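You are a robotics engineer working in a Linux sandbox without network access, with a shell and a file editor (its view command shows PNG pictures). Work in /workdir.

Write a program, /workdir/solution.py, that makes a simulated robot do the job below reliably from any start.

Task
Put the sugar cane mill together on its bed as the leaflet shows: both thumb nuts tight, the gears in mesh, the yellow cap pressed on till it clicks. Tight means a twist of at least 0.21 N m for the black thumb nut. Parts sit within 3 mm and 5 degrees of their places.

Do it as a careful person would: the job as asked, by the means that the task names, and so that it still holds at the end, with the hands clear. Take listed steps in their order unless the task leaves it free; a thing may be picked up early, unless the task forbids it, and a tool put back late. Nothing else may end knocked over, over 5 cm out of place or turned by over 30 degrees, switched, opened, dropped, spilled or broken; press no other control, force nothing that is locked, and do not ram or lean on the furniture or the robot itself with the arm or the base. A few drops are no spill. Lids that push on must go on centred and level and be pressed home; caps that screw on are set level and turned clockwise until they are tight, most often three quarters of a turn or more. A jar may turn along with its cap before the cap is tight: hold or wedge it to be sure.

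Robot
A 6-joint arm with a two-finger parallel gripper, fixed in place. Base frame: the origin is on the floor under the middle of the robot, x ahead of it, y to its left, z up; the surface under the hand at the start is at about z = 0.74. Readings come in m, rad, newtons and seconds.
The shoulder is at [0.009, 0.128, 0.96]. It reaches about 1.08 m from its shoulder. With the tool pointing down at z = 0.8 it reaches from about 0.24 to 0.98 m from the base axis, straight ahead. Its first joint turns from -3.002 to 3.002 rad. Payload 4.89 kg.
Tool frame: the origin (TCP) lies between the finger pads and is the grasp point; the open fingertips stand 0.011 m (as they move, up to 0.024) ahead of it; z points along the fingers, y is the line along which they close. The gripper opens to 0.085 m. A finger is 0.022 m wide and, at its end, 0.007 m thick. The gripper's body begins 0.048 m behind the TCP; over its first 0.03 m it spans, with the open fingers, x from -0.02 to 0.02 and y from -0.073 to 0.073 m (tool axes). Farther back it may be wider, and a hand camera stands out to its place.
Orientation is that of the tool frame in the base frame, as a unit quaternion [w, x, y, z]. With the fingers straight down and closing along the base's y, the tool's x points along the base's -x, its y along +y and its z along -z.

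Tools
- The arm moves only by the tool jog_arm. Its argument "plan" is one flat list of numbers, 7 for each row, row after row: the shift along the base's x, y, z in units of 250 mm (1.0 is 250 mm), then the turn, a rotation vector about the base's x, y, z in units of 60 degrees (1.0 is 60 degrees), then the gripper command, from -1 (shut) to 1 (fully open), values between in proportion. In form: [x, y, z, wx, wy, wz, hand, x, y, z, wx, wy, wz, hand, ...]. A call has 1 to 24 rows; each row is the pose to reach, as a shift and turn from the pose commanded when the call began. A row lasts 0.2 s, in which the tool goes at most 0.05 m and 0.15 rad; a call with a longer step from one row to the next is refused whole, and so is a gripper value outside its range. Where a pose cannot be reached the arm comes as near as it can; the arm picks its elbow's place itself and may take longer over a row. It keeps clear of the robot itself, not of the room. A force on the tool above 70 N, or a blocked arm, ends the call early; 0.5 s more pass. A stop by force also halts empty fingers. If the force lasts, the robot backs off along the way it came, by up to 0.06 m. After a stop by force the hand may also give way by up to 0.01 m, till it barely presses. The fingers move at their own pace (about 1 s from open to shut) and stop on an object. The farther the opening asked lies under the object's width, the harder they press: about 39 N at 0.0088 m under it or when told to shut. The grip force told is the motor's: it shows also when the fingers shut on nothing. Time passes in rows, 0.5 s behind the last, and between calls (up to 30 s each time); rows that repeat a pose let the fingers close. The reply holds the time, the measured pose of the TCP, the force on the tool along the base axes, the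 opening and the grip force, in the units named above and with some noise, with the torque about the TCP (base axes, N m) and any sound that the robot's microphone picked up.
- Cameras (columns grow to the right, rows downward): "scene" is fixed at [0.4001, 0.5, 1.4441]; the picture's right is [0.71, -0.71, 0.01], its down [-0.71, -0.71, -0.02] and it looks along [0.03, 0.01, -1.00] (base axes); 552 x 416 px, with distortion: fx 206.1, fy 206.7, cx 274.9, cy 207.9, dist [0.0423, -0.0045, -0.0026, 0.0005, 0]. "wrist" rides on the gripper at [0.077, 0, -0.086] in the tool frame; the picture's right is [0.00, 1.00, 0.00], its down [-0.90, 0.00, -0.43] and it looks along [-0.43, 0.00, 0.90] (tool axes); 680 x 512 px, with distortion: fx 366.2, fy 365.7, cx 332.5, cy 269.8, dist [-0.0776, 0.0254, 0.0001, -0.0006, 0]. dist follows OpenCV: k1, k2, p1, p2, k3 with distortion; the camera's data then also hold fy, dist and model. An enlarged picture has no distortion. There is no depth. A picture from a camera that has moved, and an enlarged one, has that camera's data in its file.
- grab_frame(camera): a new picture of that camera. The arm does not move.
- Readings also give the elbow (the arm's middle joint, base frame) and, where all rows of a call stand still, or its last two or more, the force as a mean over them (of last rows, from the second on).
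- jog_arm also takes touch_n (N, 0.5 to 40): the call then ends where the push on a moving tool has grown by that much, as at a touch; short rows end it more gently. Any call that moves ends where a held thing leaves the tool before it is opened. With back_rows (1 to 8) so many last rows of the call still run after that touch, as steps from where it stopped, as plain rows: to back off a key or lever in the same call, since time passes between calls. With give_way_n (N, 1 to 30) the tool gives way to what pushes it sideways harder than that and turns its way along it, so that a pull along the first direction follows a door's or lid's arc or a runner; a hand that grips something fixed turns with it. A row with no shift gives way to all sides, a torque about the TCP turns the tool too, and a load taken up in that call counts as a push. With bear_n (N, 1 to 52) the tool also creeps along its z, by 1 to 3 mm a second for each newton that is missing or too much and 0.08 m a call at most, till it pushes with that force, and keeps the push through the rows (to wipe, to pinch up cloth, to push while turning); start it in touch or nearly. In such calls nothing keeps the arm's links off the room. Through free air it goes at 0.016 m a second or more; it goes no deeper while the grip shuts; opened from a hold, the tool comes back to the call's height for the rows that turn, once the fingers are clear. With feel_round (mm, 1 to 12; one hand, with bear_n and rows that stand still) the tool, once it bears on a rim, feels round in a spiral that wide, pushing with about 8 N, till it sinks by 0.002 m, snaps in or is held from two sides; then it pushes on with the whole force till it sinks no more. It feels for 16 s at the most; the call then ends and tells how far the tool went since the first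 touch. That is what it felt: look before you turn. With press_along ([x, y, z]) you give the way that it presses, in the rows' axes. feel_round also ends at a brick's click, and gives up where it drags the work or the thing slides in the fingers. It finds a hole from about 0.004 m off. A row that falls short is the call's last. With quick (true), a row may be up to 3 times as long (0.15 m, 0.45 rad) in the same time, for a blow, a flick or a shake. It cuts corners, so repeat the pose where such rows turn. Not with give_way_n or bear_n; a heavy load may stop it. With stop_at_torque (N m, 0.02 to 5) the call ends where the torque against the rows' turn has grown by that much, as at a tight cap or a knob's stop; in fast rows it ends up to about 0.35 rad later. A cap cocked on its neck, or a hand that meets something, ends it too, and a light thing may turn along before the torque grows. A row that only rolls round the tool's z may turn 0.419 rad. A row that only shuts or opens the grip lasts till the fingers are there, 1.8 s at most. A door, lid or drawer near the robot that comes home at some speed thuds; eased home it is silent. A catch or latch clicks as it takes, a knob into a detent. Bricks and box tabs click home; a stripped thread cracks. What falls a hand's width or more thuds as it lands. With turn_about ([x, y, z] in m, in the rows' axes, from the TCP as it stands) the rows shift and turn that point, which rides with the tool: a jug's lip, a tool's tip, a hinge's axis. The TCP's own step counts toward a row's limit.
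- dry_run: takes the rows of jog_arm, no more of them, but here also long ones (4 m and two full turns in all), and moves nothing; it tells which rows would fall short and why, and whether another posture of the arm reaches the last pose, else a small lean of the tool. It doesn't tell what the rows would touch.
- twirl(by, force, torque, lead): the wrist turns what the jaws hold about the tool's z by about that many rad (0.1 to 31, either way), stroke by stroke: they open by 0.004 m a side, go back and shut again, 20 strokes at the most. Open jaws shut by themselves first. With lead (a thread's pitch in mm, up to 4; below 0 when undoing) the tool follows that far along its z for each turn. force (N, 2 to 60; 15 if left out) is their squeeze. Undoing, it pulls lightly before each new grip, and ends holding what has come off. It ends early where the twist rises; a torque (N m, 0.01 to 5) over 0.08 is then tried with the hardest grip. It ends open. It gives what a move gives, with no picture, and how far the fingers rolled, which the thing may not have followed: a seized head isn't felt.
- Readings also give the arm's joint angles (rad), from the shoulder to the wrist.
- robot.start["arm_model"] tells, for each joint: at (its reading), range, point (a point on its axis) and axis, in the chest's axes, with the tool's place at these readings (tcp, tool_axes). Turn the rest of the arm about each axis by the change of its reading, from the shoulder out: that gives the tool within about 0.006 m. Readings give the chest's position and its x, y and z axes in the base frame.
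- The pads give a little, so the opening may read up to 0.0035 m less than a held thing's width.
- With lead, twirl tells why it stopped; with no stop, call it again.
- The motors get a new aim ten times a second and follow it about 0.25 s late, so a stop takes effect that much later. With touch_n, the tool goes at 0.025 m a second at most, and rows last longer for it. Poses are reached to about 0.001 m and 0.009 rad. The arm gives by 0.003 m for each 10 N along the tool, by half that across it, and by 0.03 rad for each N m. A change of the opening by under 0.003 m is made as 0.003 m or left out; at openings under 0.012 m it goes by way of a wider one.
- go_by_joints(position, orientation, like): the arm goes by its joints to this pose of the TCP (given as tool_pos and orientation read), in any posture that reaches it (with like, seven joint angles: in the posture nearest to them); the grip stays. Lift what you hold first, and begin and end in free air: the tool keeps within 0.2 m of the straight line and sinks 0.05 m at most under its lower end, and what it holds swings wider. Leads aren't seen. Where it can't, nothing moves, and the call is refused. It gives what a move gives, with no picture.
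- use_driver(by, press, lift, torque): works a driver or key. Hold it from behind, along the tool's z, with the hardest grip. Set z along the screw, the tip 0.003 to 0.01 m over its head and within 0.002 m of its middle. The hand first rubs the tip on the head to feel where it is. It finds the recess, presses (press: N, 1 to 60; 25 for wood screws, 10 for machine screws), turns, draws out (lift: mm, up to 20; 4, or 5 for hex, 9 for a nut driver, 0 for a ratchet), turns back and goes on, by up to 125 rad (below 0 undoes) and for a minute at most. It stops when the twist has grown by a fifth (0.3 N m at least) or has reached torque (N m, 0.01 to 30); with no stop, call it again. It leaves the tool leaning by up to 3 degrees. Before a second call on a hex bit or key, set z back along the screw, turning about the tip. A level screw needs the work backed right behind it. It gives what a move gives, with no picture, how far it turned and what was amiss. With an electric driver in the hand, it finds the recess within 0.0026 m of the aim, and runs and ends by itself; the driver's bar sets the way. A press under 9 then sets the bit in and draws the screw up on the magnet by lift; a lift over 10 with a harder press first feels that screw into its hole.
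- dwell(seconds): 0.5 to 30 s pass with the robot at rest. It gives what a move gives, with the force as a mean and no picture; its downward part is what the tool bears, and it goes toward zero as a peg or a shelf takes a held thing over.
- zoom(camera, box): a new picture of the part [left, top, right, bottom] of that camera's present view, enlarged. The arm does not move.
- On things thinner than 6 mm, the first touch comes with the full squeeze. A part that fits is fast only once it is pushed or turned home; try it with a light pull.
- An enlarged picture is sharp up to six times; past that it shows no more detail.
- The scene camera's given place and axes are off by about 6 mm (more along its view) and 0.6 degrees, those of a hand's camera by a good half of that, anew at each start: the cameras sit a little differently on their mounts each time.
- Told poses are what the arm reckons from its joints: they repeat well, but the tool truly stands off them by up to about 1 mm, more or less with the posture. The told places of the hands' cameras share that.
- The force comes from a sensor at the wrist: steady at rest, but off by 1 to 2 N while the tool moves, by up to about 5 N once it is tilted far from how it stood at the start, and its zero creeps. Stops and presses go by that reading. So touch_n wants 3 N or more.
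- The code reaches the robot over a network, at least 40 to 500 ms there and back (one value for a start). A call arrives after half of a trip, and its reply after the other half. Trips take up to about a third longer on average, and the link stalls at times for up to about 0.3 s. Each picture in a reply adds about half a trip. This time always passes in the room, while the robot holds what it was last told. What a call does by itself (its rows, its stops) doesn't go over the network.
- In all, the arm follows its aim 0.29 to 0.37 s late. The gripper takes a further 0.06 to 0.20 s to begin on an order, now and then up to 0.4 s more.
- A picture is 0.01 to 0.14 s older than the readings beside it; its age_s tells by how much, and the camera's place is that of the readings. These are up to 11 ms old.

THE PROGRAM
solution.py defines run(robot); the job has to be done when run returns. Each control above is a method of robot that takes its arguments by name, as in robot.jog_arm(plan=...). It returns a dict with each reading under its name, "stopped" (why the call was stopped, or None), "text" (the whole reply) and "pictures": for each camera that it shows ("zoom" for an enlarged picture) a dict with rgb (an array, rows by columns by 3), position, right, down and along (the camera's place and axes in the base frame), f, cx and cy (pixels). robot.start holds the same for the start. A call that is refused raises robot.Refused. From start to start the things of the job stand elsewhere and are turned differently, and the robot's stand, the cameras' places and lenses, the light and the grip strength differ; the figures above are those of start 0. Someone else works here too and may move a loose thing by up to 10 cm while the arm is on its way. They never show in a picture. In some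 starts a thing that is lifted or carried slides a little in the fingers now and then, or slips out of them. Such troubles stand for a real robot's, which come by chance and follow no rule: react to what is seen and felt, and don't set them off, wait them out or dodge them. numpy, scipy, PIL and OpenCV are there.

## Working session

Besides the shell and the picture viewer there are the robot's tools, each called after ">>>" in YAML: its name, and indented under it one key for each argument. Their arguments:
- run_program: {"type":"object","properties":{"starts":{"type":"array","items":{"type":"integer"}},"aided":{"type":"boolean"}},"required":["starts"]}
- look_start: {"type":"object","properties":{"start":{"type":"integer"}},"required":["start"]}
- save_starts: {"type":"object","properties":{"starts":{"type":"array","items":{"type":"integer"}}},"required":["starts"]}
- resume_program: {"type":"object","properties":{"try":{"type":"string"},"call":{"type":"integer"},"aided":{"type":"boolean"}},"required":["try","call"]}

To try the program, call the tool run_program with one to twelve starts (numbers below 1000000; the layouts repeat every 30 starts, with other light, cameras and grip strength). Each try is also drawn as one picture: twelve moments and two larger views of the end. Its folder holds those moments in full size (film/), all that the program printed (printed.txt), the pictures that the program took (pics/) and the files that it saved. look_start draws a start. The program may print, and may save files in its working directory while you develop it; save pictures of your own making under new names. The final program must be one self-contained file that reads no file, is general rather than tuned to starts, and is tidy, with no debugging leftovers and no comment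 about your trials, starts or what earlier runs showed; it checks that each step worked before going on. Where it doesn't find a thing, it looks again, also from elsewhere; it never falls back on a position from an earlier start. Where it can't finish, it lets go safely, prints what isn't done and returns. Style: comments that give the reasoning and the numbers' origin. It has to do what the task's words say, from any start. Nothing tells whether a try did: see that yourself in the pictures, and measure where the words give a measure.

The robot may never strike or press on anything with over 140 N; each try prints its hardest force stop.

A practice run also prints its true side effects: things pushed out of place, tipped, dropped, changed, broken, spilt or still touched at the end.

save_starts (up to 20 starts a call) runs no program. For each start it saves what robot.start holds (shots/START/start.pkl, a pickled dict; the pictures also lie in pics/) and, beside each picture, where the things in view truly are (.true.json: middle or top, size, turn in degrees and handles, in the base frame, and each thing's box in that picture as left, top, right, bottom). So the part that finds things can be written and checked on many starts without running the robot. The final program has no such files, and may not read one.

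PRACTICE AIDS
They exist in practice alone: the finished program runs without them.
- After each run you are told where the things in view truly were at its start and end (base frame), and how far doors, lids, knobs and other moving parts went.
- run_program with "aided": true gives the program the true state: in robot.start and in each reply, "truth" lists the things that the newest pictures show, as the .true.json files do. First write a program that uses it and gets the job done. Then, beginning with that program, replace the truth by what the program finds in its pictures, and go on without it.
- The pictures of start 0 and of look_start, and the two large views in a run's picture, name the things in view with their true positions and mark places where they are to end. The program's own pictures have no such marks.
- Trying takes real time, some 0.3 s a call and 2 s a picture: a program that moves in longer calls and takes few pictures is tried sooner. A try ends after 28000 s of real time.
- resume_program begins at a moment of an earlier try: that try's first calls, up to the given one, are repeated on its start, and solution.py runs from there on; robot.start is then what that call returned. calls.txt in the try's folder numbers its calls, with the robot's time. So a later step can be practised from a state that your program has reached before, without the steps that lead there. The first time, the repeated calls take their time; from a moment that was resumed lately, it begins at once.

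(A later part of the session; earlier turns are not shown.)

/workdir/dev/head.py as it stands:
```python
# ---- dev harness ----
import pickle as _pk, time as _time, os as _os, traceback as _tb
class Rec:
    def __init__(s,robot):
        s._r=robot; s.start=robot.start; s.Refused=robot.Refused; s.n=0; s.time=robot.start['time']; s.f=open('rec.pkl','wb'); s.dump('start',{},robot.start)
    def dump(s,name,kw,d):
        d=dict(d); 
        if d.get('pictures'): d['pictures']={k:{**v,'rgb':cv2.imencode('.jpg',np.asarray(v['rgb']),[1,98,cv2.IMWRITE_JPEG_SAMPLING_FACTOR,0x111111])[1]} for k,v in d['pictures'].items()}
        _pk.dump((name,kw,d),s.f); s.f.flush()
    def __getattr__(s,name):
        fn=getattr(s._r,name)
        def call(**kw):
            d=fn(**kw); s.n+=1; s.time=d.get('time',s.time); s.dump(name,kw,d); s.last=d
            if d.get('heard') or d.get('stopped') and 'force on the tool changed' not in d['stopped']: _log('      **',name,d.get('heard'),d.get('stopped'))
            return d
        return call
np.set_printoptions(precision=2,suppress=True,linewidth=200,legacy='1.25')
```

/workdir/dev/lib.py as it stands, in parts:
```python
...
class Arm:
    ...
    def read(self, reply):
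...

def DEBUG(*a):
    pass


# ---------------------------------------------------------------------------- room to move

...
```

```bash
cd /workdir; for s in 5 9 14 46; do echo "== $s"; grep -E "DROP|PRINT|FAILED|\*\*|truth off|take_stock|square_up|make_way" runs/020_start$s/trace.txt | cut -c1-190; done
```

```text
== 5
[  18     35] take_stock 
[  45    124]          truth off [-0.1 -0.6 -0.6] tilt 90
[  50    164]    take_stock -> []
[ 133    314]          truth off [-0.1 -0.6 -0.7] tilt 90
[ 133    314] make_way <king roller [-432.  158.  -11.] tilt 90> 0.0015 
[ 158    411]          truth off [-0.6 -0.1 -0.8] tilt 90
[ 158    411] make_way <king roller [-162. -183.  -11.] tilt 90> 0.0015 
[ 216    551] make_way <side roller [ 42. 133.  18.] tilt 0> 0.0015 
[ 293    712] make_way <top plate [365. 183. -29.] tilt 0> 0.0015 
[ 303    743] === DROP top plate [309.  57.  65.] tipped
[ 303    743]   !! make_way a move ended early: let go on purpose
[ 303    743]   PRINT top plate: a move ended early: let go on purpose
[ 305    746] take_stock [309.  57.  65.] 
[ 320    819]          truth off [-0.7 -0.8 -0.4] tilt 0
[ 320    819]    take_stock -> []
[ 323    854] make_way <top plate [342. 105. -29.] tilt 2> 0.0015 
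[ 369    947] === DROP thumb nut [ -96. -150.  -12.] tipped
[ 369    947]   PRINT thumb nut: a move ended early: let go on purpose
[ 371    951] take_stock [ -96. -150.  -12.] 
[ 385   1000]          truth off [-0.4 -0.1  0.8] tilt 0
[ 385   1000]    take_stock -> []
[ 402   1215]       ** twirl None the twist at the wrist rose to the torque asked for
[ 418   1242] === DROP thumb nut [210.  80.   7.] tipped
[ 418   1242]   PRINT thumb nut: a move ended early: let go on purpose
[ 420   1246] take_stock [210.  80.   7.] 
[ 436   1300]          truth off [-0.7 -0.6  0.9] tilt 0
[ 436   1300]    take_stock -> []
[ 453   1515]       ** twirl None the twist at the wrist rose to the torque asked for
[ 470   1539] === DROP gear [   0. -150.   73.] tipped
[ 470   1539]   PRINT gear: a move ended early: let go on purpose
[ 472   1542] take_stock [   0. -150.   73.] 
[ 487   1600]          truth off [-0.4 -0.2 -0.2] tilt 0
[ 487   1600]    take_stock -> []
[ 532   1717] make_way <gear [235. 127. -23.] tilt 0> 0.0015 
[ 577   1800] === DROP crank [  48. -150.   10.] tipped
[ 577   1800]   PRINT crank: a move ended early: let go on purpose
[ 579   1804] take_stock [  48. -150.   10.] 
[ 593   1873]          truth off [-0.1 -0.5 -0.6] tilt 0
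[ 593   1873]    take_stock -> []
[ 627   1974]       ** jog_arm snap stopped in row 12: the force on the tool changed by as much as was asked; the commanded pose now lies on the row's line, as far along as the tool got
== 9
[  18     36] take_stock 
[  40    113]          truth off [-1.3  0.1 -0.1] tilt 90
[  40    113]    take_stock -> []
[  48    166]          truth off [-1.2  0.   0.2] tilt 90
[  48    166] make_way <side roller [-199.  115.  -11.] tilt 90> 0.0015 
[ 123    338] make_way <bush [-387.  126.  -24.] tilt 0> 0.0015 
[ 126    348]   !! make_way the bush is no longer where it was
[ 126    348]   PRINT bush: the bush is no longer where it was
[ 132    360] take_stock [-387.  126.  -24.] 
[ 148    417]          truth off [-1.   1.5 -0.1] tilt 0
[ 148    417]    take_stock -> []
[ 148    417]   PRINT bush: it is no longer where it was
[ 150    417] make_way <bush [-293.  109.  -24.] tilt 0> 0.0015 
[ 187    505] make_way <king roller [-530.   41.   32.] tilt 0> 0.0015 
[ 248    638]          truth off [-0.4  2.9 -0.4] tilt 90
[ 248    638] make_way <side roller [-510. -180.  -11.] tilt 90> 0.0015 
[ 329    844] make_way <top plate [405. 113. -29.] tilt 0> 0.0015 
[ 340    870] === DROP top plate [ 560. -155.  -14.] 
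[ 340    870]   !! make_way a move ended early: let go on purpose
[ 340    870]   PRINT top plate: a move ended early: let go on purpose
[ 342    873] take_stock [ 560. -155.  -14.] 
[ 358    951]          truth off [-0.   2.  -0.1] tilt 0
[ 358    951]    take_stock -> []
[ 390   1057]       ** jog_arm thud None
[ 391   1058] === DROP thumb nut [-105.   -0.  123.] tipped
[ 391   1058]   PRINT thumb nut: a move ended early: let go on purpose
[ 396   1068] take_stock [-105.   -0.  123.] 
[ 410   1124]          truth off [0.2 1.1 1.4] tilt 0
[ 410   1124]    take_stock -> []
[ 429   1354]       ** twirl None the twist at the wrist rose to the torque asked for
[ 436   1362] make_way <thumb nut [-98. -37.   8.] tilt 0> 0.0015 
[ 468   1586]       ** twirl None the twist at the wrist rose to the torque asked for
[ 485   1613] === DROP gear [  1. 110. 100.] tipped
[ 485   1613]   PRINT gear: a move ended early: let go on purpose
[ 487   1616] take_stock [  1. 110. 100.] 
[ 501   1672]          truth off [-0.2  1.1  0.3] tilt 0
[ 501   1672]    take_stock -> []
[ 571   1833] === DROP crank [  61. -162.  127.] tipped
[ 571   1833]   PRINT crank: a move ended early: let go on purpose
[ 573   1836] take_stock [  61. -162.  127.] 
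[ 587   1903]          truth off [-0.3  0.9 -0.2] tilt 0
[ 587   1903]    take_stock -> []
[ 621   2002]       ** jog_arm snap None
== 14
[  18     40] take_stock 
[  40    122]          truth off [-0.2  0.6  1.2] tilt 90
[  40    122]    take_stock -> []
[  48    178]          truth off [-0.2  0.7  1.6] tilt 90
[  48    178] make_way <king roller [-109. -174.  -11.] tilt 90> 0.0015 
[ 251    662] === DROP top plate [351.  98.  55.] tipped
[ 251    662]   PRINT top plate: a move ended early: let go on purpose
[ 253    666] take_stock [351.  98.  55.] 
[ 268    742]          truth off [-0.4  0.3  1.6] tilt 0
[ 268    742]    take_stock -> []
[ 278    798]       ** jog_arm None stopped in row 5: the held thing left the tool; the commanded pose is now the measured one
[ 278    798]   PRINT top plate: a move ended early: stopped in row 5: the held thing left the tool; the commanded pose is now the measured one
[ 280    802] take_stock [387.  97.  66.] 
[ 295    879]          truth off [-0.5  0.5  2.1] tilt 0
[ 295    879]    take_stock -> []
[ 301    920]   PRINT top plate: the top plate is no longer where it was
[ 308    936] take_stock [389.  98. -29.] 
[ 324   1021]          truth off [-0.4  0.8  1.8] tilt 0
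[ 324   1021]    take_stock -> []
[ 324   1021]   PRINT top plate: it is no longer where it was
[ 361   1301]       ** twirl None the twist at the wrist rose to the torque asked for
[ 382   1508]       ** twirl None the twist at the wrist rose to the torque asked for
[ 397   1536]       ** jog_arm None stopped in row 13: the held thing left the tool; the commanded pose is now the measured one
[ 397   1536]   PRINT gear: a move ended early: stopped in row 13: the held thing left the tool; the commanded pose is now the measured one
[ 399   1540] take_stock [210.  80.   6.] 
[ 413   1598]          truth off [-0.2  0.3  2. ] tilt 0
[ 413   1598]    take_stock -> []
[ 424   1649]       ** jog_arm None stopped in row 4: the held thing left the tool; the commanded pose is now the measured one
[ 424   1649]   PRINT gear: a move ended early: stopped in row 4: the held thing left the tool; the commanded pose is now the measured one
[ 426   1653] take_stock [206.  64.  48.] 
[ 441   1708]          truth off [-0.5  0.4  2.3] tilt 0
[ 441   1708]    take_stock -> []
[ 513   1895] === DROP crank [ 69. -43. 151.] tipped
[ 513   1895]   PRINT crank: a move ended early: let go on purpose
[ 515   1899] take_stock [ 69. -43. 151.] 
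[ 529   1971]          truth off [-0.9  0.9  1.6] tilt 95
[ 529   1971]    take_stock -> []
[ 537   2027]          truth off [-1.   1.1  1.4] tilt 95
[ 537   2027] make_way <crank [  87. -104.   -6.] tilt 96> 0.0015 
[ 560   2111]          truth off [-0.9  1.2  1.2] tilt 95
[ 560   2111] make_way <crank [  87. -104.   -6.] tilt 96> 0.0015 
[ 560   2111] make_way <crank [  87. -104.   -6.] tilt 96> 0.0002 
[ 560   2111]   PRINT crank: there is no room to take it
[ 572   2184]          truth off [-0.9  0.9  1.4] tilt 95
[ 572   2184] make_way <crank [  88. -104.   -6.] tilt 97> 0.0015 
[ 572   2184] make_way <crank [  88. -104.   -6.] tilt 97> 0.0002 
[ 572   2184]   PRINT crank: there is no room to take it
[ 581   2243]          truth off [-1.1  0.7  2.5] tilt 95
[ 581   2243] make_way <crank [  88. -104.   -5.] tilt 92> 0.0015 
[ 581   2243] make_way <crank [  88. -104.   -5.] tilt 92> 0.0002 
[ 606   2343]          truth off [ 1.1 -0.2  1.6] tilt 87
[ 606   2343] make_way <crank [ 405. -178.  -22.] tilt 90> 0.0015 
[ 654   2485] === DROP cap [ -1. -59. 126.] tipped
[ 654   2485]   PRINT cap: a move ended early: let go on purpose
[ 656   2489] take_stock [ -1. -59. 126.] 
[ 670   2539]    take_stock -> []
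[ 678   2575] make_way <cap [   1. -129.  -25.] tilt 180> 0.0015 
[ 701   2645] make_way <cap [ -88. -157.  -24.] tilt 90> 0.0015 
[ 737   2758]       ** jog_arm snap stopped in row 12: the force on the tool changed by as much as was asked; the commanded pose now lies on the row's line, as far along as the tool got
== 46
[  18     33] take_stock 
[  43    113]          truth off [-0.2  0.4  0.1] tilt 90
[  50    165]          truth off [-2.6  1.8 -0.2] tilt 72
[  50    165]    take_stock -> []
[  53    200] make_way <strainer [ -26. -106.  -23.] tilt 0> 0.0015 
[ 151    389]          truth off [-0.3  0.6  0. ] tilt 90
[ 151    389] make_way <king roller [-304.  185.  -11.] tilt 90> 0.0015 
[ 176    479]          truth off [-0.6  0.8 -0.1] tilt 90
[ 176    479] make_way <king roller [-461. -133.  -11.] tilt 90> 0.0015 
[ 239    636]          truth off [-2.5  1.9 -0.1] tilt 72
[ 239    636] make_way <side roller [-227.  172.   -1.] tilt 72> 0.0015 
[ 264    727]          truth off [ 1.2  0.5 -0.3] tilt 90
[ 264    727] make_way <side roller [-434. -131.  -11.] tilt 90> 0.0015 
[ 354    937] === DROP top plate [ 25.  95. 118.] tipped
[ 354    937]   PRINT top plate: a move ended early: let go on purpose
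[ 356    940] take_stock [ 25.  95. 118.] 
[ 371   1012]          truth off [-0.3  0.2  0.2] tilt 0
[ 371   1012]    take_stock -> []
[ 408   1272]       ** twirl None the twist at the wrist rose to the torque asked for
[ 424   1298] === DROP thumb nut [126. -24. 118.] tipped
[ 424   1298]   PRINT thumb nut: a move ended early: let go on purpose
[ 426   1301] take_stock [126. -24. 118.] 
[ 440   1353]          truth off [-0.7  0.5  1.5] tilt 0
[ 440   1353]    take_stock -> []
[ 458   1567]       ** twirl None the twist at the wrist rose to the torque asked for
[ 535   1702] === DROP crank [ -34. -174.   37.] tipped
[ 535   1702]   PRINT crank: a move ended early: let go on purpose
[ 537   1706] take_stock [ -34. -174.   37.] 
[ 553   1785]          truth off [-1.3  1.2  0.4] tilt 87
[ 553   1785]    take_stock -> []
[ 563   1848]          truth off [-1.3  1.3 -0.1] tilt 87
[ 563   1848] make_way <crank [ -48. -196.  -22.] tilt 88> 0.0015 
[ 590   1944]          truth off [ 0.2  0.8 -0.3] tilt 87
[ 590   1944] make_way <crank [-236. -181.  -22.] tilt 88> 0.0015 
[ 642   2086]       ** jog_arm snap stopped in row 12: the force on the tool changed by as much as was asked; the commanded pose now lies on the row's line, as far along as the tool got
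```

```bash
cat /tmp/find.log | cut -c1-200; cat /tmp/fall.log | cut -c1-220
```

```text
== start 0 2.1 56.5 missing [] doubt ['pillar 0.69', 'side roller 0.59'] True
  side roller  0.59 tilt 45 yaw -47 [-2.18  1.44 -1.19] 46 35.0
== start 1 1.5 48.5 missing [] doubt ['side roller 0.69', 'king roller 0.70', 'pillar 0.63', 'pillar 0.62', 'side roller 0.57'] True
  gear         0.49 tilt 0 yaw 62 [-1.41 -0.31 -0.58] 0 -118.0
  side roller  0.57 tilt 90 yaw 45 [-3.17 -1.49 -0.82] 90 137.0
== start 3 1.7 10.7 missing [] doubt ['side roller 0.67', 'king roller 0.68', 'pillar 0.67', 'pillar 0.56'] True
== start 4 1.4 50.9 missing [] doubt ['crank 0.69', 'pillar 0.58', 'pillar 0.53', 'king roller 0.40'] True
  gear         0.46 tilt 0 yaw 23 [ 0.64 -0.97  0.72] 0 113.0
  king roller  0.40 tilt 90 yaw -174 [ 1.03 -0.67  0.25] 90 -70.0
== start 5 2.0 39.9 missing [] doubt ['side roller 0.68', 'side roller 0.66', 'pillar 0.62', 'king roller 0.55', 'pillar 0.52'] True
  gear         0.48 tilt 0 yaw 17 [-1.22 -0.52 -0.55] 0 -163.0
  gear         0.43 tilt 0 yaw 82 [-0.88 -0.76 -0.52] 0 -98.0
  king roller  0.55 tilt 90 yaw 163 [-0.54 -0.98 -0.77] 90 -93.0
== start 6 2.1 10.2 missing [] doubt ['king roller 0.67', 'strainer 0.66', 'pillar 0.60', 'pillar 0.56'] True
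== start 7 2.2 12.0 missing [] doubt ['side roller 0.69', 'king roller 0.70', 'bush 0.64', 'pillar 0.66', 'strainer 0.61', 'pillar 0.57'] True
  gear         0.44 tilt 0 yaw 17 [0.82 0.15 0.12] 0 77.0
== start 8 1.6 11.2 missing [] doubt ['king roller 0.67', 'pillar 0.66'] True
== start 9 2.1 28.9 missing [] doubt ['pillar 0.70', 'side roller 0.59'] True
  side roller  0.59 tilt 90 yaw 42 [-1.66  0.92 -0.72] 90 133.0
== start 10 2.7 150.4 missing [] doubt ['side roller 0.45'] True
  side roller  0.45 tilt 90 yaw -47 [2.91 2.02 1.1 ] 90 -52.0
== start 11 3.9 215.6 missing [] doubt ['side roller 0.58', 'pillar 0.61'] True
  gear         0.48 tilt 0 yaw 2 [-0.62 -0.31  0.14] 0 2.0
  gear         0.47 tilt 0 yaw 12 [ 0.22 -1.04  0.12] 0 -168.0
  side roller  0.58 tilt 90 yaw 42 [-1.72 -1.41 -0.1 ] 90 130.0
== start 12 5.2 19.7 missing [] doubt ['strainer 0.67', 'pillar 0.67', 'pillar 0.58'] True
  strainer     0.67 tilt 0 yaw -0 [-4.75 -7.11  0.54] 0 158.0
== start 13 5.2 56.1 missing [] doubt ['king roller 0.67', 'pillar 0.66', 'pillar 0.65'] True
== start 14 5.3 104.3 missing [] doubt ['pillar 0.69', 'king roller 0.45'] True
  king roller  0.45 tilt 90 yaw 47 [0.4  0.74 0.88] 90 131.0
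== start 15 2.3 44.1 missing [] doubt ['pillar 0.67', 'pillar 0.64', 'king roller 0.61'] True
== start 16 2.6 104.8 missing [] doubt ['pillar 0.63', 'side roller 0.44', 'king roller 0.59'] True
  gear         0.49 tilt 0 yaw 12 [-1.52 -0.81  0.57] 0 12.0
  side roller  0.44 tilt 75 yaw -35 [-2.9  -0.58 -1.32] 72 -137.0
  king roller  0.59 tilt 90 yaw 174 [-0.8  -1.8   0.22] 90 56.0
== start 17 3.4 17.3 missing [] doubt ['king roller 0.68'] True
== start 19 2.7 61.6 missing [] doubt ['side roller 0.66', 'king roller 0.68', 'pillar 0.69', 'pillar 0.69', 'side roller 0.56'] True
  side roller  0.56 tilt 90 yaw 45 [-0.05 -1.65  0.18] 90 137.0
019_start37 151 near 24 [('king roller tilt 90/90 off [-0.6 -0.6  0.3]', 0.78)] missing []
019_start37 165 study 81 True king roller tilt 90/90 off [-0.7 -0.6  0.3] [(0.64, 90), (0.53, 93)]
019_start37 328 near 14 [('thumb nut tilt 180/180 off [-0.3 -0.9  0.9]', 1.0)] missing []
019_start37 341 study 19 True thumb nut tilt 180/180 off [-0.4 -1.3  0.7] [(0.86, 180), (0.79, 176), (0.47, 14)]
019_start37 383 near 11 [('thumb nut tilt 0/0 off [-0.3 -1.   0.9]', 1.04)] missing []
019_start37 399 study 22 True thumb nut tilt 0/0 off [-0.3 -0.8  1.4] [(0.87, 0), (0.87, 0), (0.82, 0), (0.5, 177), (0.48, 180)]
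019_start37 411 near 11 [('thumb nut tilt 0/0 off [-0.2 -0.7  1. ]', 1.05)] missing []
019_start37 426 study 22 True thumb nut tilt 0/0 off [-0.2 -0.8  1.6] [(0.87, 0), (0.87, 0), (0.82, 0), (0.5, 176), (0.49, 180)]
019_start37 439 near 0 [] missing []
019_start37 452 study 0 True thumb nut tilt 0/0 off [-0.4 -0.7  1.4] [(0.86, 0)]
019_start37 489 near 17 [('gear tilt 0/0 off [-0.8 -0.5  0.3]', 0.88)] missing []
019_start37 503 study 37 True gear tilt 0/0 off [-0.9 -0.4  0.5] [(0.87, 0), (0.79, 0)]
019_start37 538 near 17 [('gear tilt 0/0 off [-0.1 -1.2  0.1]', 0.87)] missing []
019_start37 554 study 118 True gear tilt 0/0 off [-0.2 -0.8  0.2] [(0.89, 0), (0.89, 0)]
019_start37 591 near 42 [('gear tilt 14/13 off [-0.3 -0.6  0.4]', 0.81)] missing []
019_start37 606 study 182 True gear tilt 14/13 off [-0.2 -0.5  0.7] [(0.81, 14)]
019_start37 644 near 46 [('gear tilt 0/0 off [-0.9 -1.1  0.4]', 0.88)] missing []
019_start37 658 study 111 True gear tilt 0/0 off [-0.8 -1.2  0.5] [(0.87, 0), (0.43, 0)]
019_start37 690 near 178 [('crank tilt 0/0 off [-0.9 -0.7  0.1]', 1.03)] missing []
019_start37 704 study 104 True crank tilt 0/0 off [-1.1 -0.7  0. ] [(0.84, 0), (0.79, 0)]
019_start41 97 near 0 [] missing []
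019_start41 110 study 1 True strainer tilt 0/0 off [0.1 0.2 1.9] [(0.84, 0)]
019_start41 202 near 35 [('king roller tilt 90/88 off [-0.1  0.   0.7]', 0.59)] missing []
019_start41 218 study 83 True king roller tilt 88/88 off [-0.1  0.1  1.2] [(0.58, 88)]
019_start41 292 study 107 True side roller tilt 90/90 off [-1.8 -1.4  1.2] [(0.55, 90), (0.45, 87)]
019_start41 316 study 84 True side roller tilt 90/90 off [0.3 2.4 0.8] [(0.58, 90)]
019_start41 453 near 12 [('thumb nut tilt 0/0 off [0.1 0.2 1.7]', 1.02)] missing []
019_start41 469 study 23 True thumb nut tilt 0/0 off [-0.1  0.1  2.1] [(0.82, 0), (0.82, 0), (0.77, 0), (0.52, 180)]
019_start41 565 near 86 [('crank tilt 0/0 off [-0.6  0.8  1. ]', 1.01)] missing []
019_start41 579 study 88 True crank tilt 0/0 off [-0.6  0.7  0.6] [(0.82, 0), (0.82, 0), (0.82, 0), (0.78, 1), (0.77, 1), (0.77, 1)]
019_start41 611 near 5 [('cap tilt 0 at [447. 326. 749.] (no truth)', 1.02)] missing []
019_start41 626 study 12 True cap tilt 0 at [447. 326. 750.] (no truth) [(0.83, 0), (0.83, 0), (0.69, 9), (0.66, 180)]
019_start42 163 near 22 [('side roller tilt 0/0 off [ 1.   0.8 -1.3]', 0.92)] missing []
019_start42 178 study 76 True side roller tilt 0/0 off [ 0.8  0.7 -1. ] [(0.78, 0), (0.67, 0), (0.64, 1), (0.42, 7)]
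019_start42 233 near 8 [('pillar tilt 45/90 off [-21.7 -30.1  21.5] <<<<', 0.52)] missing []
019_start42 247 study 17 False pillar tilt 0/90 off [ 4.9  4.2 24.4] <<<< []
019_start42 301 study 10 True pillar tilt 90/90 off [0.6 0.8 0.6] [(0.7, 90)]
019_start42 372 near 14 [('thumb nut tilt 180/180 off [0.9 0.6 0.7]', 1.05)] missing []
019_start42 388 study 33 True thumb nut tilt 180/180 off [0.9 0.4 0.7] [(0.87, 180), (0.78, 0), (0.78, 0)]
019_start42 443 study 22 True thumb nut tilt 90/90 off [0.4 0.6 0.7] [(0.67, 90), (0.66, 90)]
019_start42 496 near 19 [('gear tilt 0/0 off [0.4 0.6 0.3]', 0.82)] missing []
019_start42 511 study 41 True gear tilt 0/0 off [0.5 0.6 0.8] [(0.81, 0), (0.44, 0)]
019_start42 547 near 23 [('gear tilt 12/12 off [ 0.8 -0.4  0.5]', 0.84)] missing []
019_start42 561 study 37 True gear tilt 12/12 off [ 0.9 -0.3  1. ] [(0.79, 12)]
019_start42 601 near 34 [('gear tilt 12/11 off [ 1.3  0.7 -0.1]', 0.81)] missing []
019_start42 615 study 88 False gear tilt 0/11 off [ 4.8  4.2 -4.6] <<<< []
019_start42 672 near 112 [('crank tilt 88/90 off [ 2.  -0.6  1.3]', 0.89)] missing []
019_start42 686 study 86 True crank tilt 90/90 off [ 1.7 -0.1  0.3] [(0.6, 94), (0.6, 90), (0.56, 95)]
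019_start38 123 near 10 [('bush tilt 0/0 off [-0.8 -0.2 -0.8]', 1.08)] missing []
019_start38 138 study 27 True bush tilt 0/0 off [-0.7 -0.3 -0.1] [(0.93, 0), (0.93, 0), (0.88, 0), (0.52, 30)]
019_start38 150 near 0 [] missing []
019_start38 164 study 0 True bush tilt 0/0 off [-0.8  0.3 -0.3] [(0.92, 0)]
019_start38 217 near 2 [] missing ['king roller']
019_start38 412 study 50 False king roller tilt 0/90 off [ 338.  -353.6  782.1] <<<< []
016_start2 77 near 7 [('bush tilt 0/0 off [-1.3 -0.5  0.6]', 1.07)] missing []
016_start2 91 study 22 True bush tilt 0/0 off [-1.  -0.3  1.3] [(0.94, 0), (0.94, 0), (0.88, 0), (0.5, 35)]
016_start2 109 near 8 [('thumb nut tilt 180/180 off [-0.2 -0.3  1.2]', 1.01)] missing []
016_start2 125 study 23 True thumb nut tilt 180/180 off [-0.1 -0.5  1.3] [(0.89, 180), (0.81, 0), (0.81, 0), (0.78, 174), (0.47, 20)]
016_start2 142 near 8 [('pillar tilt 90/90 off [-0.7 -0.5  0.6]', 0.44)] missing []
016_start2 158 study 15 True pillar tilt 90/90 off [-0.6 -0.6  0.9] [(0.76, 90)]
016_start2 219 study 9 True pillar tilt 90/90 off [-0.6 -0.7  1. ] [(0.73, 90)]
016_start3 54 near 9 [] missing ['bush']
016_start3 88 study 19 True bush tilt 65/65 off [-0.4  0.1  0.4] [(0.65, 65), (0.56, 68)]
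016_start8 54 near 7 [('bush tilt 60/65 off [-0.2 -0.   0.9]', 0.6)] missing []
016_start8 69 study 21 True bush tilt 65/65 off [-0.3  0.5  0.6] [(0.7, 65)]
016_start8 109 near 8 [('thumb nut tilt 0/37 off [-1.3  0.8 -1.5] <<<<', 0.76)] missing []
016_start8 123 study 19 True thumb nut tilt 37/37 off [-0.4  0.8  0.6] [(0.63, 37), (0.62, 36)]
016_start8 157 study 22 True thumb nut tilt 180/180 off [ 0.  -0.   0.3] [(0.87, 180), (0.78, 0), (0.78, 0), (0.42, 20)]
016_start8 172 near 5 [('cap tilt 100 at [375. 791. 771.] (no truth)', 0.42)] missing []
016_start8 209 study 9 False cap tilt 0 at [734. 448. 748.] (no truth) []
016_start8 216 study 7 False cap tilt 0 at [738. 455. 748.] (no truth) []
016_start13 53 near 6 [('thumb nut tilt 9/0 off [1.2 1.1 2.1] <<<<', 0.97)] missing []
016_start13 67 study 17 True thumb nut tilt 0/0 off [0.2 0.6 1.5] [(0.84, 0), (0.84, 0), (0.78, 0), (0.48, 176)]
016_start13 84 near 6 [('pillar tilt 90/90 off [-0.9  1.3  0.4]', 0.66)] missing []
016_start13 98 study 6 True pillar tilt 90/90 off [-0.9  1.2  0.6] [(0.68, 90)]
016_start13 138 near 10 [('strainer tilt 180/66 off [-0.9  1.2 -6.2] <<<<', 0.65)] missing []
016_start13 154 study 35 True strainer tilt 66/66 off [-0.6  0.5  0.3] [(0.66, 66)]
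```

View /workdir/runs/020_start14/film.png

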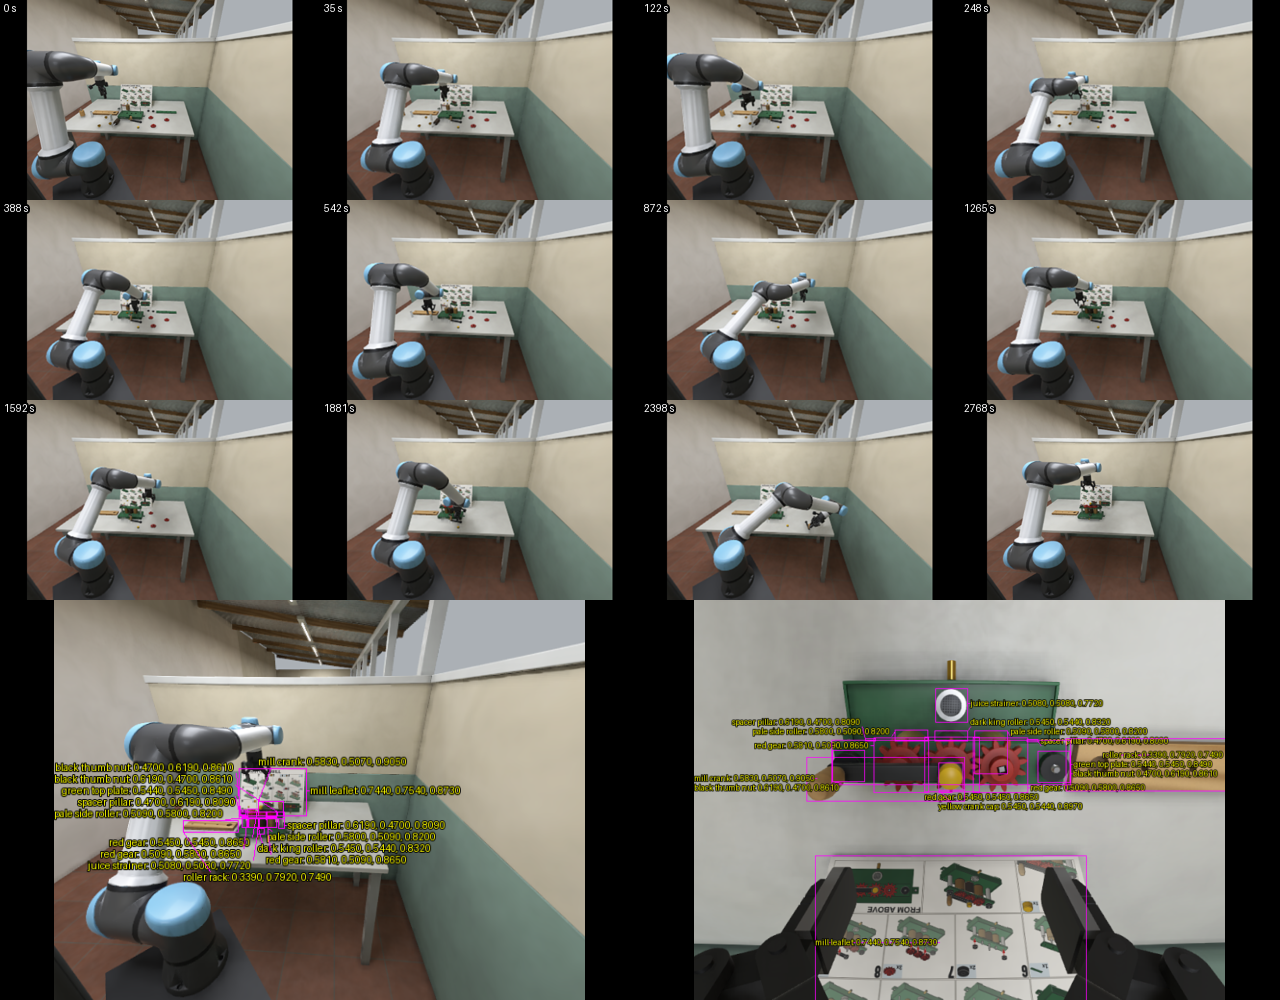

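```bash
cd /workdir; awk -F'[][]' '{split($2,a," "); if (a[1]>=268 && a[1]<=345) print}' runs/020_start14/trace.txt | cut -c1-200; echo ...; awk -F'[][]' '{split($2,a," "); if (a[1]>=529 && a[1]<=660) print}' runs/020_start14/trace.txt | grep -v "confirm [a-z]* *[a-z]* 0\.[5-9]" | cut -c1-200
```

```text
[ 268    742]       confirm study [(0.91, 1), (0.9, 0), (0.9, 0), (0.52, 78), (0.47, 79)] 0.9 [-0.1  0.  -0.2  0.   0.   0. ]
[ 268    742]    check -> (True, '<top plate [388.  97. -29.] tilt 1>')
[ 268    742]          truth off [-0.4  0.3  1.6] tilt 0
[ 268    742]    take_stock -> []
[ 268    742] inspect <top plate [388.  97. -29.] tilt 1> 
[ 270    778]       confirm thumb nut 0.77 [ 0.9 -0.3 -0.  -0.  -0.  -0. ]
[ 270    778]       confirm thumb nut 0.77 [ 0.2  0.1 -0.  -0.  -0.  -0. ]
[ 271    778]       confirm top plate 0.89 [ 0.1  0.6 -0.   0.1 -0.   0. ]
[ 271    778]    check -> (True, '<top plate [388.  98. -29.] tilt 1>')
[ 271    778] take <top plate at [388.  98. -29.] worth 5.7 lean 1 w 44 open 56 slide 0 lifts True goal_up True> 
[ 274    787]       confirm top plate 0.86 [-0.2 -0.5  0.1  0.  -0.  -0. ]
[ 277    793]    grip -> (44.0, 28.0, array([-0.1, -0.7, -0.1, -0.1,  0.2,  0. ]))
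[ 278    798]       ** jog_arm None stopped in row 5: the held thing left the tool; the commanded pose is now the measured one
[ 278    798]   !! carry_over a move ended early: stopped in row 5: the held thing left the tool; the commanded pose is now the measured one
[ 278    798]   !! go_at a move ended early: stopped in row 5: the held thing left the tool; the commanded pose is now the measured one
[ 278    798]   PRINT top plate: a move ended early: stopped in row 5: the held thing left the tool; the commanded pose is now the measured one
[ 280    802] go_at top plate 
[ 280    802] take_stock [387.  97.  66.] 
[ 288    824]       confirm gear 0.57 [ 0.1 -0.4 -0.  -0.  -0.  -0. ]
[ 288    824]       confirm gear 0.68 [ 0.5 -0.4  0.2  0.  -0.  -0.1]
[ 288    824]       confirm thumb nut 0.81 [-0.6 -0.2  0.1 -0.  -0.   0. ]
[ 288    824]       confirm thumb nut 0.84 [-0.2 -0.2  0.1  0.  -0.  -0. ]
[ 295    879]       confirm study [(0.92, 0), (0.92, 0)] 0.92 [-0.   0.3 -0.  -0.  -0.  -0. ]
[ 295    879]    check -> (True, '<top plate [389.  98. -29.] tilt 0>')
[ 295    879]          truth off [-0.5  0.5  2.1] tilt 0
[ 295    879]    take_stock -> []
[ 295    879] inspect <top plate [389.  98. -29.] tilt 0> 
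[ 297    915]       confirm gear 0.65 [ 0.1  0.3 -0.   0.  -0.   0.1]
[ 298    915]       confirm top plate 0.9 [ 0.2  0.4 -0.2  0.   0.   0. ]
[ 298    915]    check -> (True, '<top plate [389.  98. -29.] tilt 0>')
[ 298    915] take <top plate at [389.  98. -29.] worth 5.7 lean 0 w 44 open 56 slide 0 lifts True goal_up True> 
[ 301    920]       confirm top plate 0.11 [-1.8 -5.   0.  -0.  -0.  -1. ]
[ 301    920]   !! take the top plate is no longer where it was
[ 301    920]   !! go_at the top plate is no longer where it was
[ 301    920]   PRINT top plate: the top plate is no longer where it was
[ 301    920] go_at top plate 
[ 301    920] inspect <top plate [389.  98. -29.] tilt 0> 
[ 306    930]       confirm top plate 0.28 [ -6.4 -17.9   0.1   0.    0.   -1.3]
[ 308    936]       confirm top plate 0.13 [ -1.5 -17.8   0.   -0.   -0.   -1.3]
[ 308    936]    check -> (False, '<top plate [389.  98. -29.] tilt 0>')
[ 308    936] take_stock [389.  98. -29.] 
[ 317    967]       confirm gear 0.59 [ 0.4  0.3 -0.  -0.  -0.  -0. ]
[ 317    967]       confirm gear 0.68 [ 0.1 -0.1  0.2  0.  -0.  -0.2]
[ 317    967]       confirm thumb nut 0.84 [ 0.3 -0.3  0.2  0.  -0.  -0. ]
[ 317    967]       confirm thumb nut 0.84 [ 0.1 -0.1  0.2  0.  -0.  -0. ]
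[ 324   1021]       confirm study [(0.92, 3), (0.92, 0), (0.92, 0), (0.52, 0), (0.46, 3), (0.42, 70)] 0.92 [ 0.1 -0.2 -0.4  0.  -0.   0. ]
[ 324   1021]    check -> (True, '<top plate [400.  34. -29.] tilt 0>')
[ 324   1021]          truth off [-0.4  0.8  1.8] tilt 0
[ 324   1021]    take_stock -> []
[ 324   1021]   !! go_at it is no longer where it was
[ 324   1021]   PRINT top plate: it is no longer where it was
[ 324   1021] go_at top plate 
[ 324   1021] inspect <top plate [400.  34. -29.] tilt 0> 
[ 326   1055]       confirm gear 0.63 [-0.3 -0.  -0.   0.  -0.   0.1]
[ 327   1055]       confirm top plate 0.88 [ 0.  -0.2 -0.1  0.   0.  -0. ]
[ 327   1055]    check -> (True, '<top plate [400.  34. -29.] tilt 0>')
[ 327   1055] take <top plate at [400.  34. -29.] worth 5.7 lean 0 w 44 open 56 slide 0 lifts True goal_up True> 
[ 330   1061]       confirm top plate 0.87 [-0.2  0.2 -0.2  0.  -0.   0. ]
[ 333   1067]    grip -> (44.0, 28.0, array([ 0.1,  0. , -0.2,  0.3,  0.1, -0.2]))
[ 336   1081]       in hand [0.78, 0.72, 0.7] 0.78 [ 0.3  0.3 -0.1 -0.   0.  -0.1]
[ 338   1085]    carry_over -> [ 0.5  0.5  3.7 -0.2 -0.1 -0.1]
[ 340   1095]       touch after 59.2 of 61.2 at 3 N
[ 340   1095]    lower -> (True, array([-0.4,  0.4, -0.5, -0.1, -0. , -0.1]))
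[ 344   1101]       on_place top plate 0.74 [ 0.1 -0.1 -0.4 -0.   0.  -0.4]
[ 344   1101] go_at thumb nut 
[ 344   1101] inspect <thumb nut [176. 109. -26.] tilt 0> 
...
[ 529   1971]       confirm study [(0.68, 94), (0.67, 94)] 0.73 [-1.1  0.7  0.7 -3.5  0.1 -2. ]
[ 529   1971]    check -> (True, '<crank [  88. -104.   -5.] tilt 94>')
[ 529   1971]          truth off [-0.9  0.9  1.6] tilt 95
[ 529   1971]    take_stock -> []
[ 529   1971] inspect <crank [  88. -104.   -5.] tilt 94> 
[ 537   2027]       confirm study [(0.72, 96), (0.69, 94), (0.69, 94), (0.58, 107)] 0.75 [ 0.2  0.8 -0.2  2.1 -0.1 -0.1]
[ 537   2027]    check -> (True, '<crank [  87. -104.   -6.] tilt 96>')
[ 537   2027]          truth off [-1.   1.1  1.4] tilt 95
[ 537   2027] make_way <crank [  87. -104.   -6.] tilt 96> 0.0015 
[ 537   2027] take <cap at [ 125. -210.  -26.] worth 6.0 lean 0 w 22 open 34 slide 0 lifts True goal_up True> 
[ 544   2074]    grip -> (21.6, 24.9, array([ 0.1,  0. , -0.5,  0.2, -0.1,  0.1]))
[ 544   2074] put_down [ 212. -180.  -34.] 
[ 546   2076]       in hand [0.79, 0.71, 0.7] 0.79 [ 0.2  0.2  0.6 -0.1 -0.  -0.1]
[ 548   2081]    carry_over -> [0.1 0.4 4.1 0.2 0.2 0.1]
[ 549   2083]       touch after 4.7 of 12.1 at 3.0 N
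[ 551   2087] go_at crank 
[ 551   2087] inspect <crank [  87. -104.   -6.] tilt 96> 
[ 560   2111]       confirm study [(0.72, 96), (0.69, 94), (0.6, 99), (0.59, 108)] 0.75 [-0.   0.   0.2  0.1  0.1 -0.1]
[ 560   2111]    check -> (True, '<crank [  87. -104.   -6.] tilt 96>')
[ 560   2111]          truth off [-0.9  1.2  1.2] tilt 95
[ 560   2111] make_way <crank [  87. -104.   -6.] tilt 96> 0.0015 
[ 560   2111] make_way <crank [  87. -104.   -6.] tilt 96> 0.0002 
[ 560   2111]   !! go_at there is no room to take it
[ 560   2111]   PRINT crank: there is no room to take it
[ 560   2111] go_at crank 
[ 560   2111] inspect <crank [  87. -104.   -6.] tilt 96> 
[ 572   2184]       confirm study [(0.74, 97), (0.72, 95), (0.72, 94), (0.59, 103)] 0.77 [-0.1  0.2 -0.2  0.  -0.2  0. ]
[ 572   2184]    check -> (True, '<crank [  88. -104.   -6.] tilt 97>')
[ 572   2184]          truth off [-0.9  0.9  1.4] tilt 95
[ 572   2184] make_way <crank [  88. -104.   -6.] tilt 97> 0.0015 
[ 572   2184] make_way <crank [  88. -104.   -6.] tilt 97> 0.0002 
[ 572   2184]   !! go_at there is no room to take it
[ 572   2184]   PRINT crank: there is no room to take it
[ 572   2184] go_at crank 
[ 572   2184] inspect <crank [  88. -104.   -6.] tilt 97> 
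[ 581   2243]       confirm study [(0.77, 92), (0.75, 94), (0.75, 94), (0.45, 0)] 0.8 [-0.  -0.8  0.  -4.5  0.3 -0.4]
[ 581   2243]    check -> (True, '<crank [  88. -104.   -5.] tilt 92>')
[ 581   2243]          truth off [-1.1  0.7  2.5] tilt 95
[ 581   2243] make_way <crank [  88. -104.   -5.] tilt 92> 0.0015 
[ 581   2243] make_way <crank [  88. -104.   -5.] tilt 92> 0.0002 
[ 581   2243] take <crank at [  88. -104.   -5.] worth -7.9 lean 48 w 22 open 29 slide 0 lifts True goal_up False> 
[ 587   2287]    grip -> (22.4, 27.0, array([-0.1, -0.4, -0.6, -0.2, -0. ,  0.2]))
[ 587   2287] put_down [ 408. -121.  -22.] 
[ 591   2301]       in hand [0.9, 0.83, 0.81] 0.9 [ 0.2 -0.1  0.4  0.1  0.1 -0. ]
[ 593   2305]    carry_over -> [ 1.7  3.8  0.2 -0.1  0.4 -0.3]
[ 596   2312] go_at crank 
[ 596   2312] inspect <crank [ 411. -180.  -15.] tilt 90> 
[ 606   2343]       confirm study [(0.73, 90), (0.71, 88), (0.67, 85), (0.6, 108), (0.46, 95), (0.46, 34)] 0.64 [-1.9  8.6 -3.  16.9 -7.4 -7.4]
[ 606   2343]    check -> (True, '<crank [ 405. -178.  -22.] tilt 90>')
[ 606   2343]          truth off [ 1.1 -0.2  1.6] tilt 87
[ 606   2343] make_way <crank [ 405. -178.  -22.] tilt 90> 0.0015 
[ 606   2343] take <crank at [ 405. -178.  -22.] worth -0.4 lean 40 w 22 open 34 slide 0 lifts True goal_up True> 
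[ 613   2393]    grip -> (22.0, 28.1, array([ 0.2, -0.9, -0.5,  0.2,  0.2,  0.2]))
[ 613   2393] put_down [ 397. -129.  -34.] 
[ 615   2398]       in hand [0.9, 0.84, 0.82] 0.9 [ 0.4  0.1  0.1  0.   0.1 -0. ]
[ 617   2402]    carry_over -> [ 0.4  0.1  3.6  0.1  0.  -0. ]
[ 618   2405]       touch after 5.9 of 11.6 at 3.0 N
[ 620   2409] go_at crank 
[ 620   2409] inspect <crank [ 410. -180.   -7.] tilt 0> 
[ 624   2415]    check -> (True, '<crank [ 410. -181.   -7.] tilt 0>')
[ 624   2415] take <crank at [ 410. -181.   -7.] worth 5.7 lean 0 w 16 open 28 slide 0 lifts True goal_up True> 
[ 631   2433]    grip -> (16.1, 28.8, array([-0.3,  0.1, -0. ,  0.3, -0.3,  0. ]))
[ 634   2442]       in hand [0.8, 0.75, 0.73] 0.8 [ 0.3  0.2  0.3 -0.1 -0.  -0. ]
[ 636   2446]    carry_over -> [-0.1  0.1  4.5  0.2 -0.1  0.1]
[ 637   2451]       touch after 29.6 of 30.0 at 3 N
[ 637   2451]    lower -> (True, array([-0.6,  0.5, -2.1,  0.2, -0. ,  0.1]))
[ 641   2457]       on_place crank 0.69 [ 0.   0.6 -0.5  0.  -0.1  0.1]
[ 641   2457] go_at cap 
[ 641   2457] inspect <cap [ 213. -180.  -27.] tilt 0> 
[ 645   2465]    check -> (True, '<cap [ 212. -179.  -27.] tilt 0>')
[ 645   2465] take <cap at [ 212. -179.  -27.] worth 6.0 lean 0 w 22 open 34 slide 0 lifts True goal_up True> 
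[ 651   2477]    grip -> (21.6, 25.6, array([ 0.5, -0.1, -0.1, -0.1, -0. ,  0.1]))
[ 654   2485] === DROP cap [ -1. -59. 126.] tipped
[ 654   2485]   !! carry_over a move ended early: let go on purpose
[ 654   2485]   !! go_at a move ended early: let go on purpose
[ 654   2485]   PRINT cap: a move ended early: let go on purpose
[ 656   2489] go_at cap 
[ 656   2489] take_stock [ -1. -59. 126.] 
```

```bash
cd /workdir; cat > dev/build.sh <<'E'
#!/bin/bash
# build.sh TAIL : dev build; build.sh final : the real program
cd /workdir
cat src/*.py > dev/lib.py
if [ "$1" = final ]; then
  python3 - <<'P'
import re
s=open('/workdir/dev/lib.py').read()
s=s.replace('def DEBUG(*a):\n    pass\n\n\n','')
s=''.join(l for l in s.splitlines(True) if not re.match(r' *(DEBUG\(|part\.score = )',l))
assert 'DEBUG' not in s
open('/workdir/solution.py','w').write(s)
P
else cat dev/lib.py dev/head.py "$@" > solution.py; fi
python3 -m py_compile solution.py
E
tail -c 60 src/60_scene.py | od -c | tail -5; dev/build.sh final; awk 'length>120{print FILENAME":"FNR": "$0}' solution.py; python3 -m pyflakes solution.py 2>&1 | head; python3 -m pycodestyle --max-line-length=120 solution.py 2>&1 | head; wc solution.py
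```

```text
0000000   g   .   s   h   a   p   e   .   s   i   z   e       +       p
0000020   a   r   t   .   s   h   a   p   e   .   s   i   z   e   )  \n
0000040  \n  \n   d   e   f       D   E   B   U   G   (   *   a   )   :
0000060  \n                   p   a   s   s  \n  \n  \n
0000074
solution.py:422:             "yellow", [Cue("yellow", ring_marks(11, 17)), Cue("yellow", ring_marks(12, 17) + ring_marks(7, 2), TUMBLED)],
solution.py:1041:         self.table = Thing(Shape(plain_boxes=[np.r_[TABLE_XS, TABLE_YS, -0.02, -0.01] / MM]), raised(bed, -FLOOR_HEIGHT))
solution.py:1128:                 if abs(part.skin[:, 2].min() - guess.skin[:, 2].min()) < (4 + 4 * fallen) * MM or score > SURE and fallen:
solution.py:1326:         return [Grasp(kind, (x, 0, 1.8), 44, hand_down(yaw), cost=abs(x) / 6) for x in (0, -12, 12) for yaw in (0, np.pi)]
solution.py:1394:         yield Grasp(PLATE, point, 0, hand_down(side * np.pi / 2, -pitch), aside=-11, cost=pitch / (10 * DEG), lifts=False)
solution.py:1509:             yaws = np.arange(12) * 30 * DEG if rest[2, 2] > 0.1 or not lying else heading(-spot) + np.array([0, 0.4, -0.4])
solution.py:1912:         parts = sorted((part for part in scene.loose if part.kind is kind), key=lambda part: apart(part.pose, place.pose))
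solution.py:1915:         part = next((part for part in parts if len(parts) > 1 and Planner(self.arm, scene, part).fitting(place)), parts[0])
solution.py:1927:         for other in [part] + sorted((other for other in gaps if other.kind.holds and gaps[other] < 0.05), key=gaps.get):
solution.py:2087:         """Run the nut down; whether the twist rose to the torque. The hand follows it to 2 mm under its seat at most."""
python3.13: No module named pyflakes
python3.13: No module named pycodestyle
  2131  14515 112183 solution.py
```

```bash
cd /workdir; for r in runs/01[5-9]_* runs/020_*; do [ -f $r/trace.txt ] && awk -v r=$r '/=== DROP (king|side|pillar|bush|strainer)|left the tool/ && !/!!|PRINT/ {print r, substr($0,1,110); f=1} f&&/take_stock \[/{print "      ",substr($0,1,80)} f&&/check -> \(True/{print "      ",substr($0,1,100); f=0}' $r/trace.txt; done
```

```text
runs/015_start0 [ 342    927]       ** jog_arm None stopped in row 15: the held thing left the tool; the commanded pose is now
       [ 344    931] take_stock [380.  32.  -5.] {'fallen': True}
       [ 355    959]    check -> (True, '<thumb nut [388.  41. -26.] tilt 0>')
runs/015_start0 [ 443   1291]       ** jog_arm thud stopped in row 12: the held thing left the tool; the commanded pose is now
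       [ 445   1295] take_stock [210. -63. 112.] {'fallen': True}
       [ 455   1338]    check -> (True, '<crank [248. -92.  -5.] tilt 0>')
runs/015_start17 [ 396   1179]       ** jog_arm None stopped in row 6: the held thing left the tool; the commanded pose is now 
       [ 398   1183] take_stock [ -55. -176.   84.] {'fallen': True}
       [ 408   1232]    check -> (True, '<crank [ -78. -210.   -5.] tilt 0>')
runs/015_start4 [ 303    644]       ** jog_arm None stopped in row 8: the held thing left the tool; the commanded pose is now 
       [ 305    648] take_stock [-160.  -46.  122.] {'fallen': True}
       [ 352    740]    check -> (True, '<pillar [ -8. 137.   1.] tilt 0>')
runs/016_start13 [  51    131]       ** jog_arm None stopped in row 19: the held thing left the tool; the commanded pose is now
       [  53    135] take_stock [42. 87. 13.] 
       [  67    185]    check -> (True, '<thumb nut [ 45. 120. -26.] tilt 0>')
runs/016_start13 [  80    242] === DROP pillar table 28 [-161. -180.   88.]
       [  84    249] take_stock [-161. -180.   88.] 
       [  98    301]    check -> (True, '<pillar [-205. -186.  -23.] tilt 90>')
runs/016_start13 [ 134    407] === DROP strainer table 51 [-311. -130.   63.]
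       [ 138    413] take_stock [-311. -130.   63.] 
       [ 154    480]    check -> (True, '<strainer [-327. -110.  -17.] tilt 66>')
runs/016_start2 [  73    201] === DROP bush table 37 [-461. -105.   54.]
       [  77    208] take_stock [-461. -105.   54.] 
       [  91    264]    check -> (True, '<bush [-467. -107.  -23.] tilt 0>')
runs/016_start2 [ 138    471] === DROP pillar table 20 [-236. -180.   53.]
       [ 142    479] take_stock [-236. -180.   53.] 
       [ 158    542]    check -> (True, '<pillar [-224.  -88.  -23.] tilt 90>')
runs/016_start3 [  52    124]       ** jog_arm None stopped in row 6: the held thing left the tool; the commanded pose is now 
       [  54    127] take_stock [-189.   63.   19.] 
       [  88    226]    check -> (True, '<bush [-183.  101.  -21.] tilt 65>')
runs/016_start8 [  50    117] === DROP bush table 53 [ -62. -180.   31.]
       [  54    123] take_stock [ -62. -180.   31.] 
       [  69    175]    check -> (True, '<bush [ -57. -185.  -22.] tilt 65>')
runs/018_start35 [  74    203]       ** jog_arm None stopped in row 11: the held thing left the tool; the commanded pose is now
       [  79    211] take_stock [ 0. -0. 25.] 
       [  92    255]    check -> (True, '<bush [16. 33. 14.] tilt 165>')
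runs/019_start37 [ 149    344] === DROP king roller [-20. 113.  59.] tipped
       [ 151    348] take_stock [-20. 113.  59.] 
       [ 165    419]    check -> (True, '<king roller [-76. 125. -11.] tilt 90>')
runs/019_start37 [ 409   1344]       ** jog_arm None stopped in row 7: the held thing left the tool; the commanded pose is now 
       [ 411   1348] take_stock [  59. -145.   32.] 
       [ 426   1405]    check -> (True, '<thumb nut [ -35. -140.  -26.] tilt 0>')
runs/019_start37 [ 642   2317]       ** jog_arm None stopped in row 18: the held thing left the tool; the commanded pose is now
       [ 644   2321] take_stock [ 50. -53. 112.] 
       [ 658   2376]    check -> (True, '<gear [  56. -117.  -23.] tilt 0>')
runs/019_start37 [ 688   2468]       ** jog_arm None stopped in row 13: the held thing left the tool; the commanded pose is now
       [ 690   2472] take_stock [ 53. -62. 134.] 
       [ 704   2539]    check -> (True, '<crank [  53. -112.   -5.] tilt 0>')
runs/019_start38 [ 121    246] === DROP bush [-211.   15.   15.] tipped
       [ 123    250] take_stock [-211.   15.   15.] 
       [ 138    295]    check -> (True, '<bush [-210.  109.  -23.] tilt 0>')
runs/019_start38 [ 215    532] === DROP king roller [ -1. -39.  90.] tipped
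       [ 217    536] take_stock [ -1. -39.  90.] 
runs/019_start41 [ 200    505] === DROP king roller [-117.   68.   74.] tipped
       [ 202    509] take_stock [-117.   68.   74.] 
       [ 218    588]    check -> (True, '<king roller [-164.   30.    9.] tilt 89>')
runs/019_start42 [ 161    323] === DROP side roller [-51. 110.  33.] tipped
       [ 163    326] take_stock [-51. 110.  33.] 
       [ 178    394]    check -> (True, '<side roller [-82. 114.  19.] tilt 0>')
runs/019_start42 [ 228    519] === DROP pillar [-105.   -1.  150.] tipped
       [ 233    527] take_stock [-105.   -1.  150.] 
       [ 247    579]    check -> (True, '<pillar [-332. -119.  -23.] tilt 90>')
runs/020_start14 [ 278    798]       ** jog_arm None stopped in row 5: the held thing left the tool; the commanded pose is now 
       [ 280    802] take_stock [387.  97.  66.] 
       [ 295    879]    check -> (True, '<top plate [389.  98. -29.] tilt 0>')
runs/020_start14 [ 397   1536]       ** jog_arm None stopped in row 13: the held thing left the tool; the commanded pose is now
       [ 399   1540] take_stock [210.  80.   6.] 
       [ 413   1598]    check -> (True, '<gear [212.  62. -23.] tilt 0>')
runs/020_start14 [ 424   1649]       ** jog_arm None stopped in row 4: the held thing left the tool; the commanded pose is now 
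       [ 426   1653] take_stock [206.  64.  48.] 
       [ 441   1708]    check -> (True, '<gear [213.  63. -23.] tilt 0>')
```

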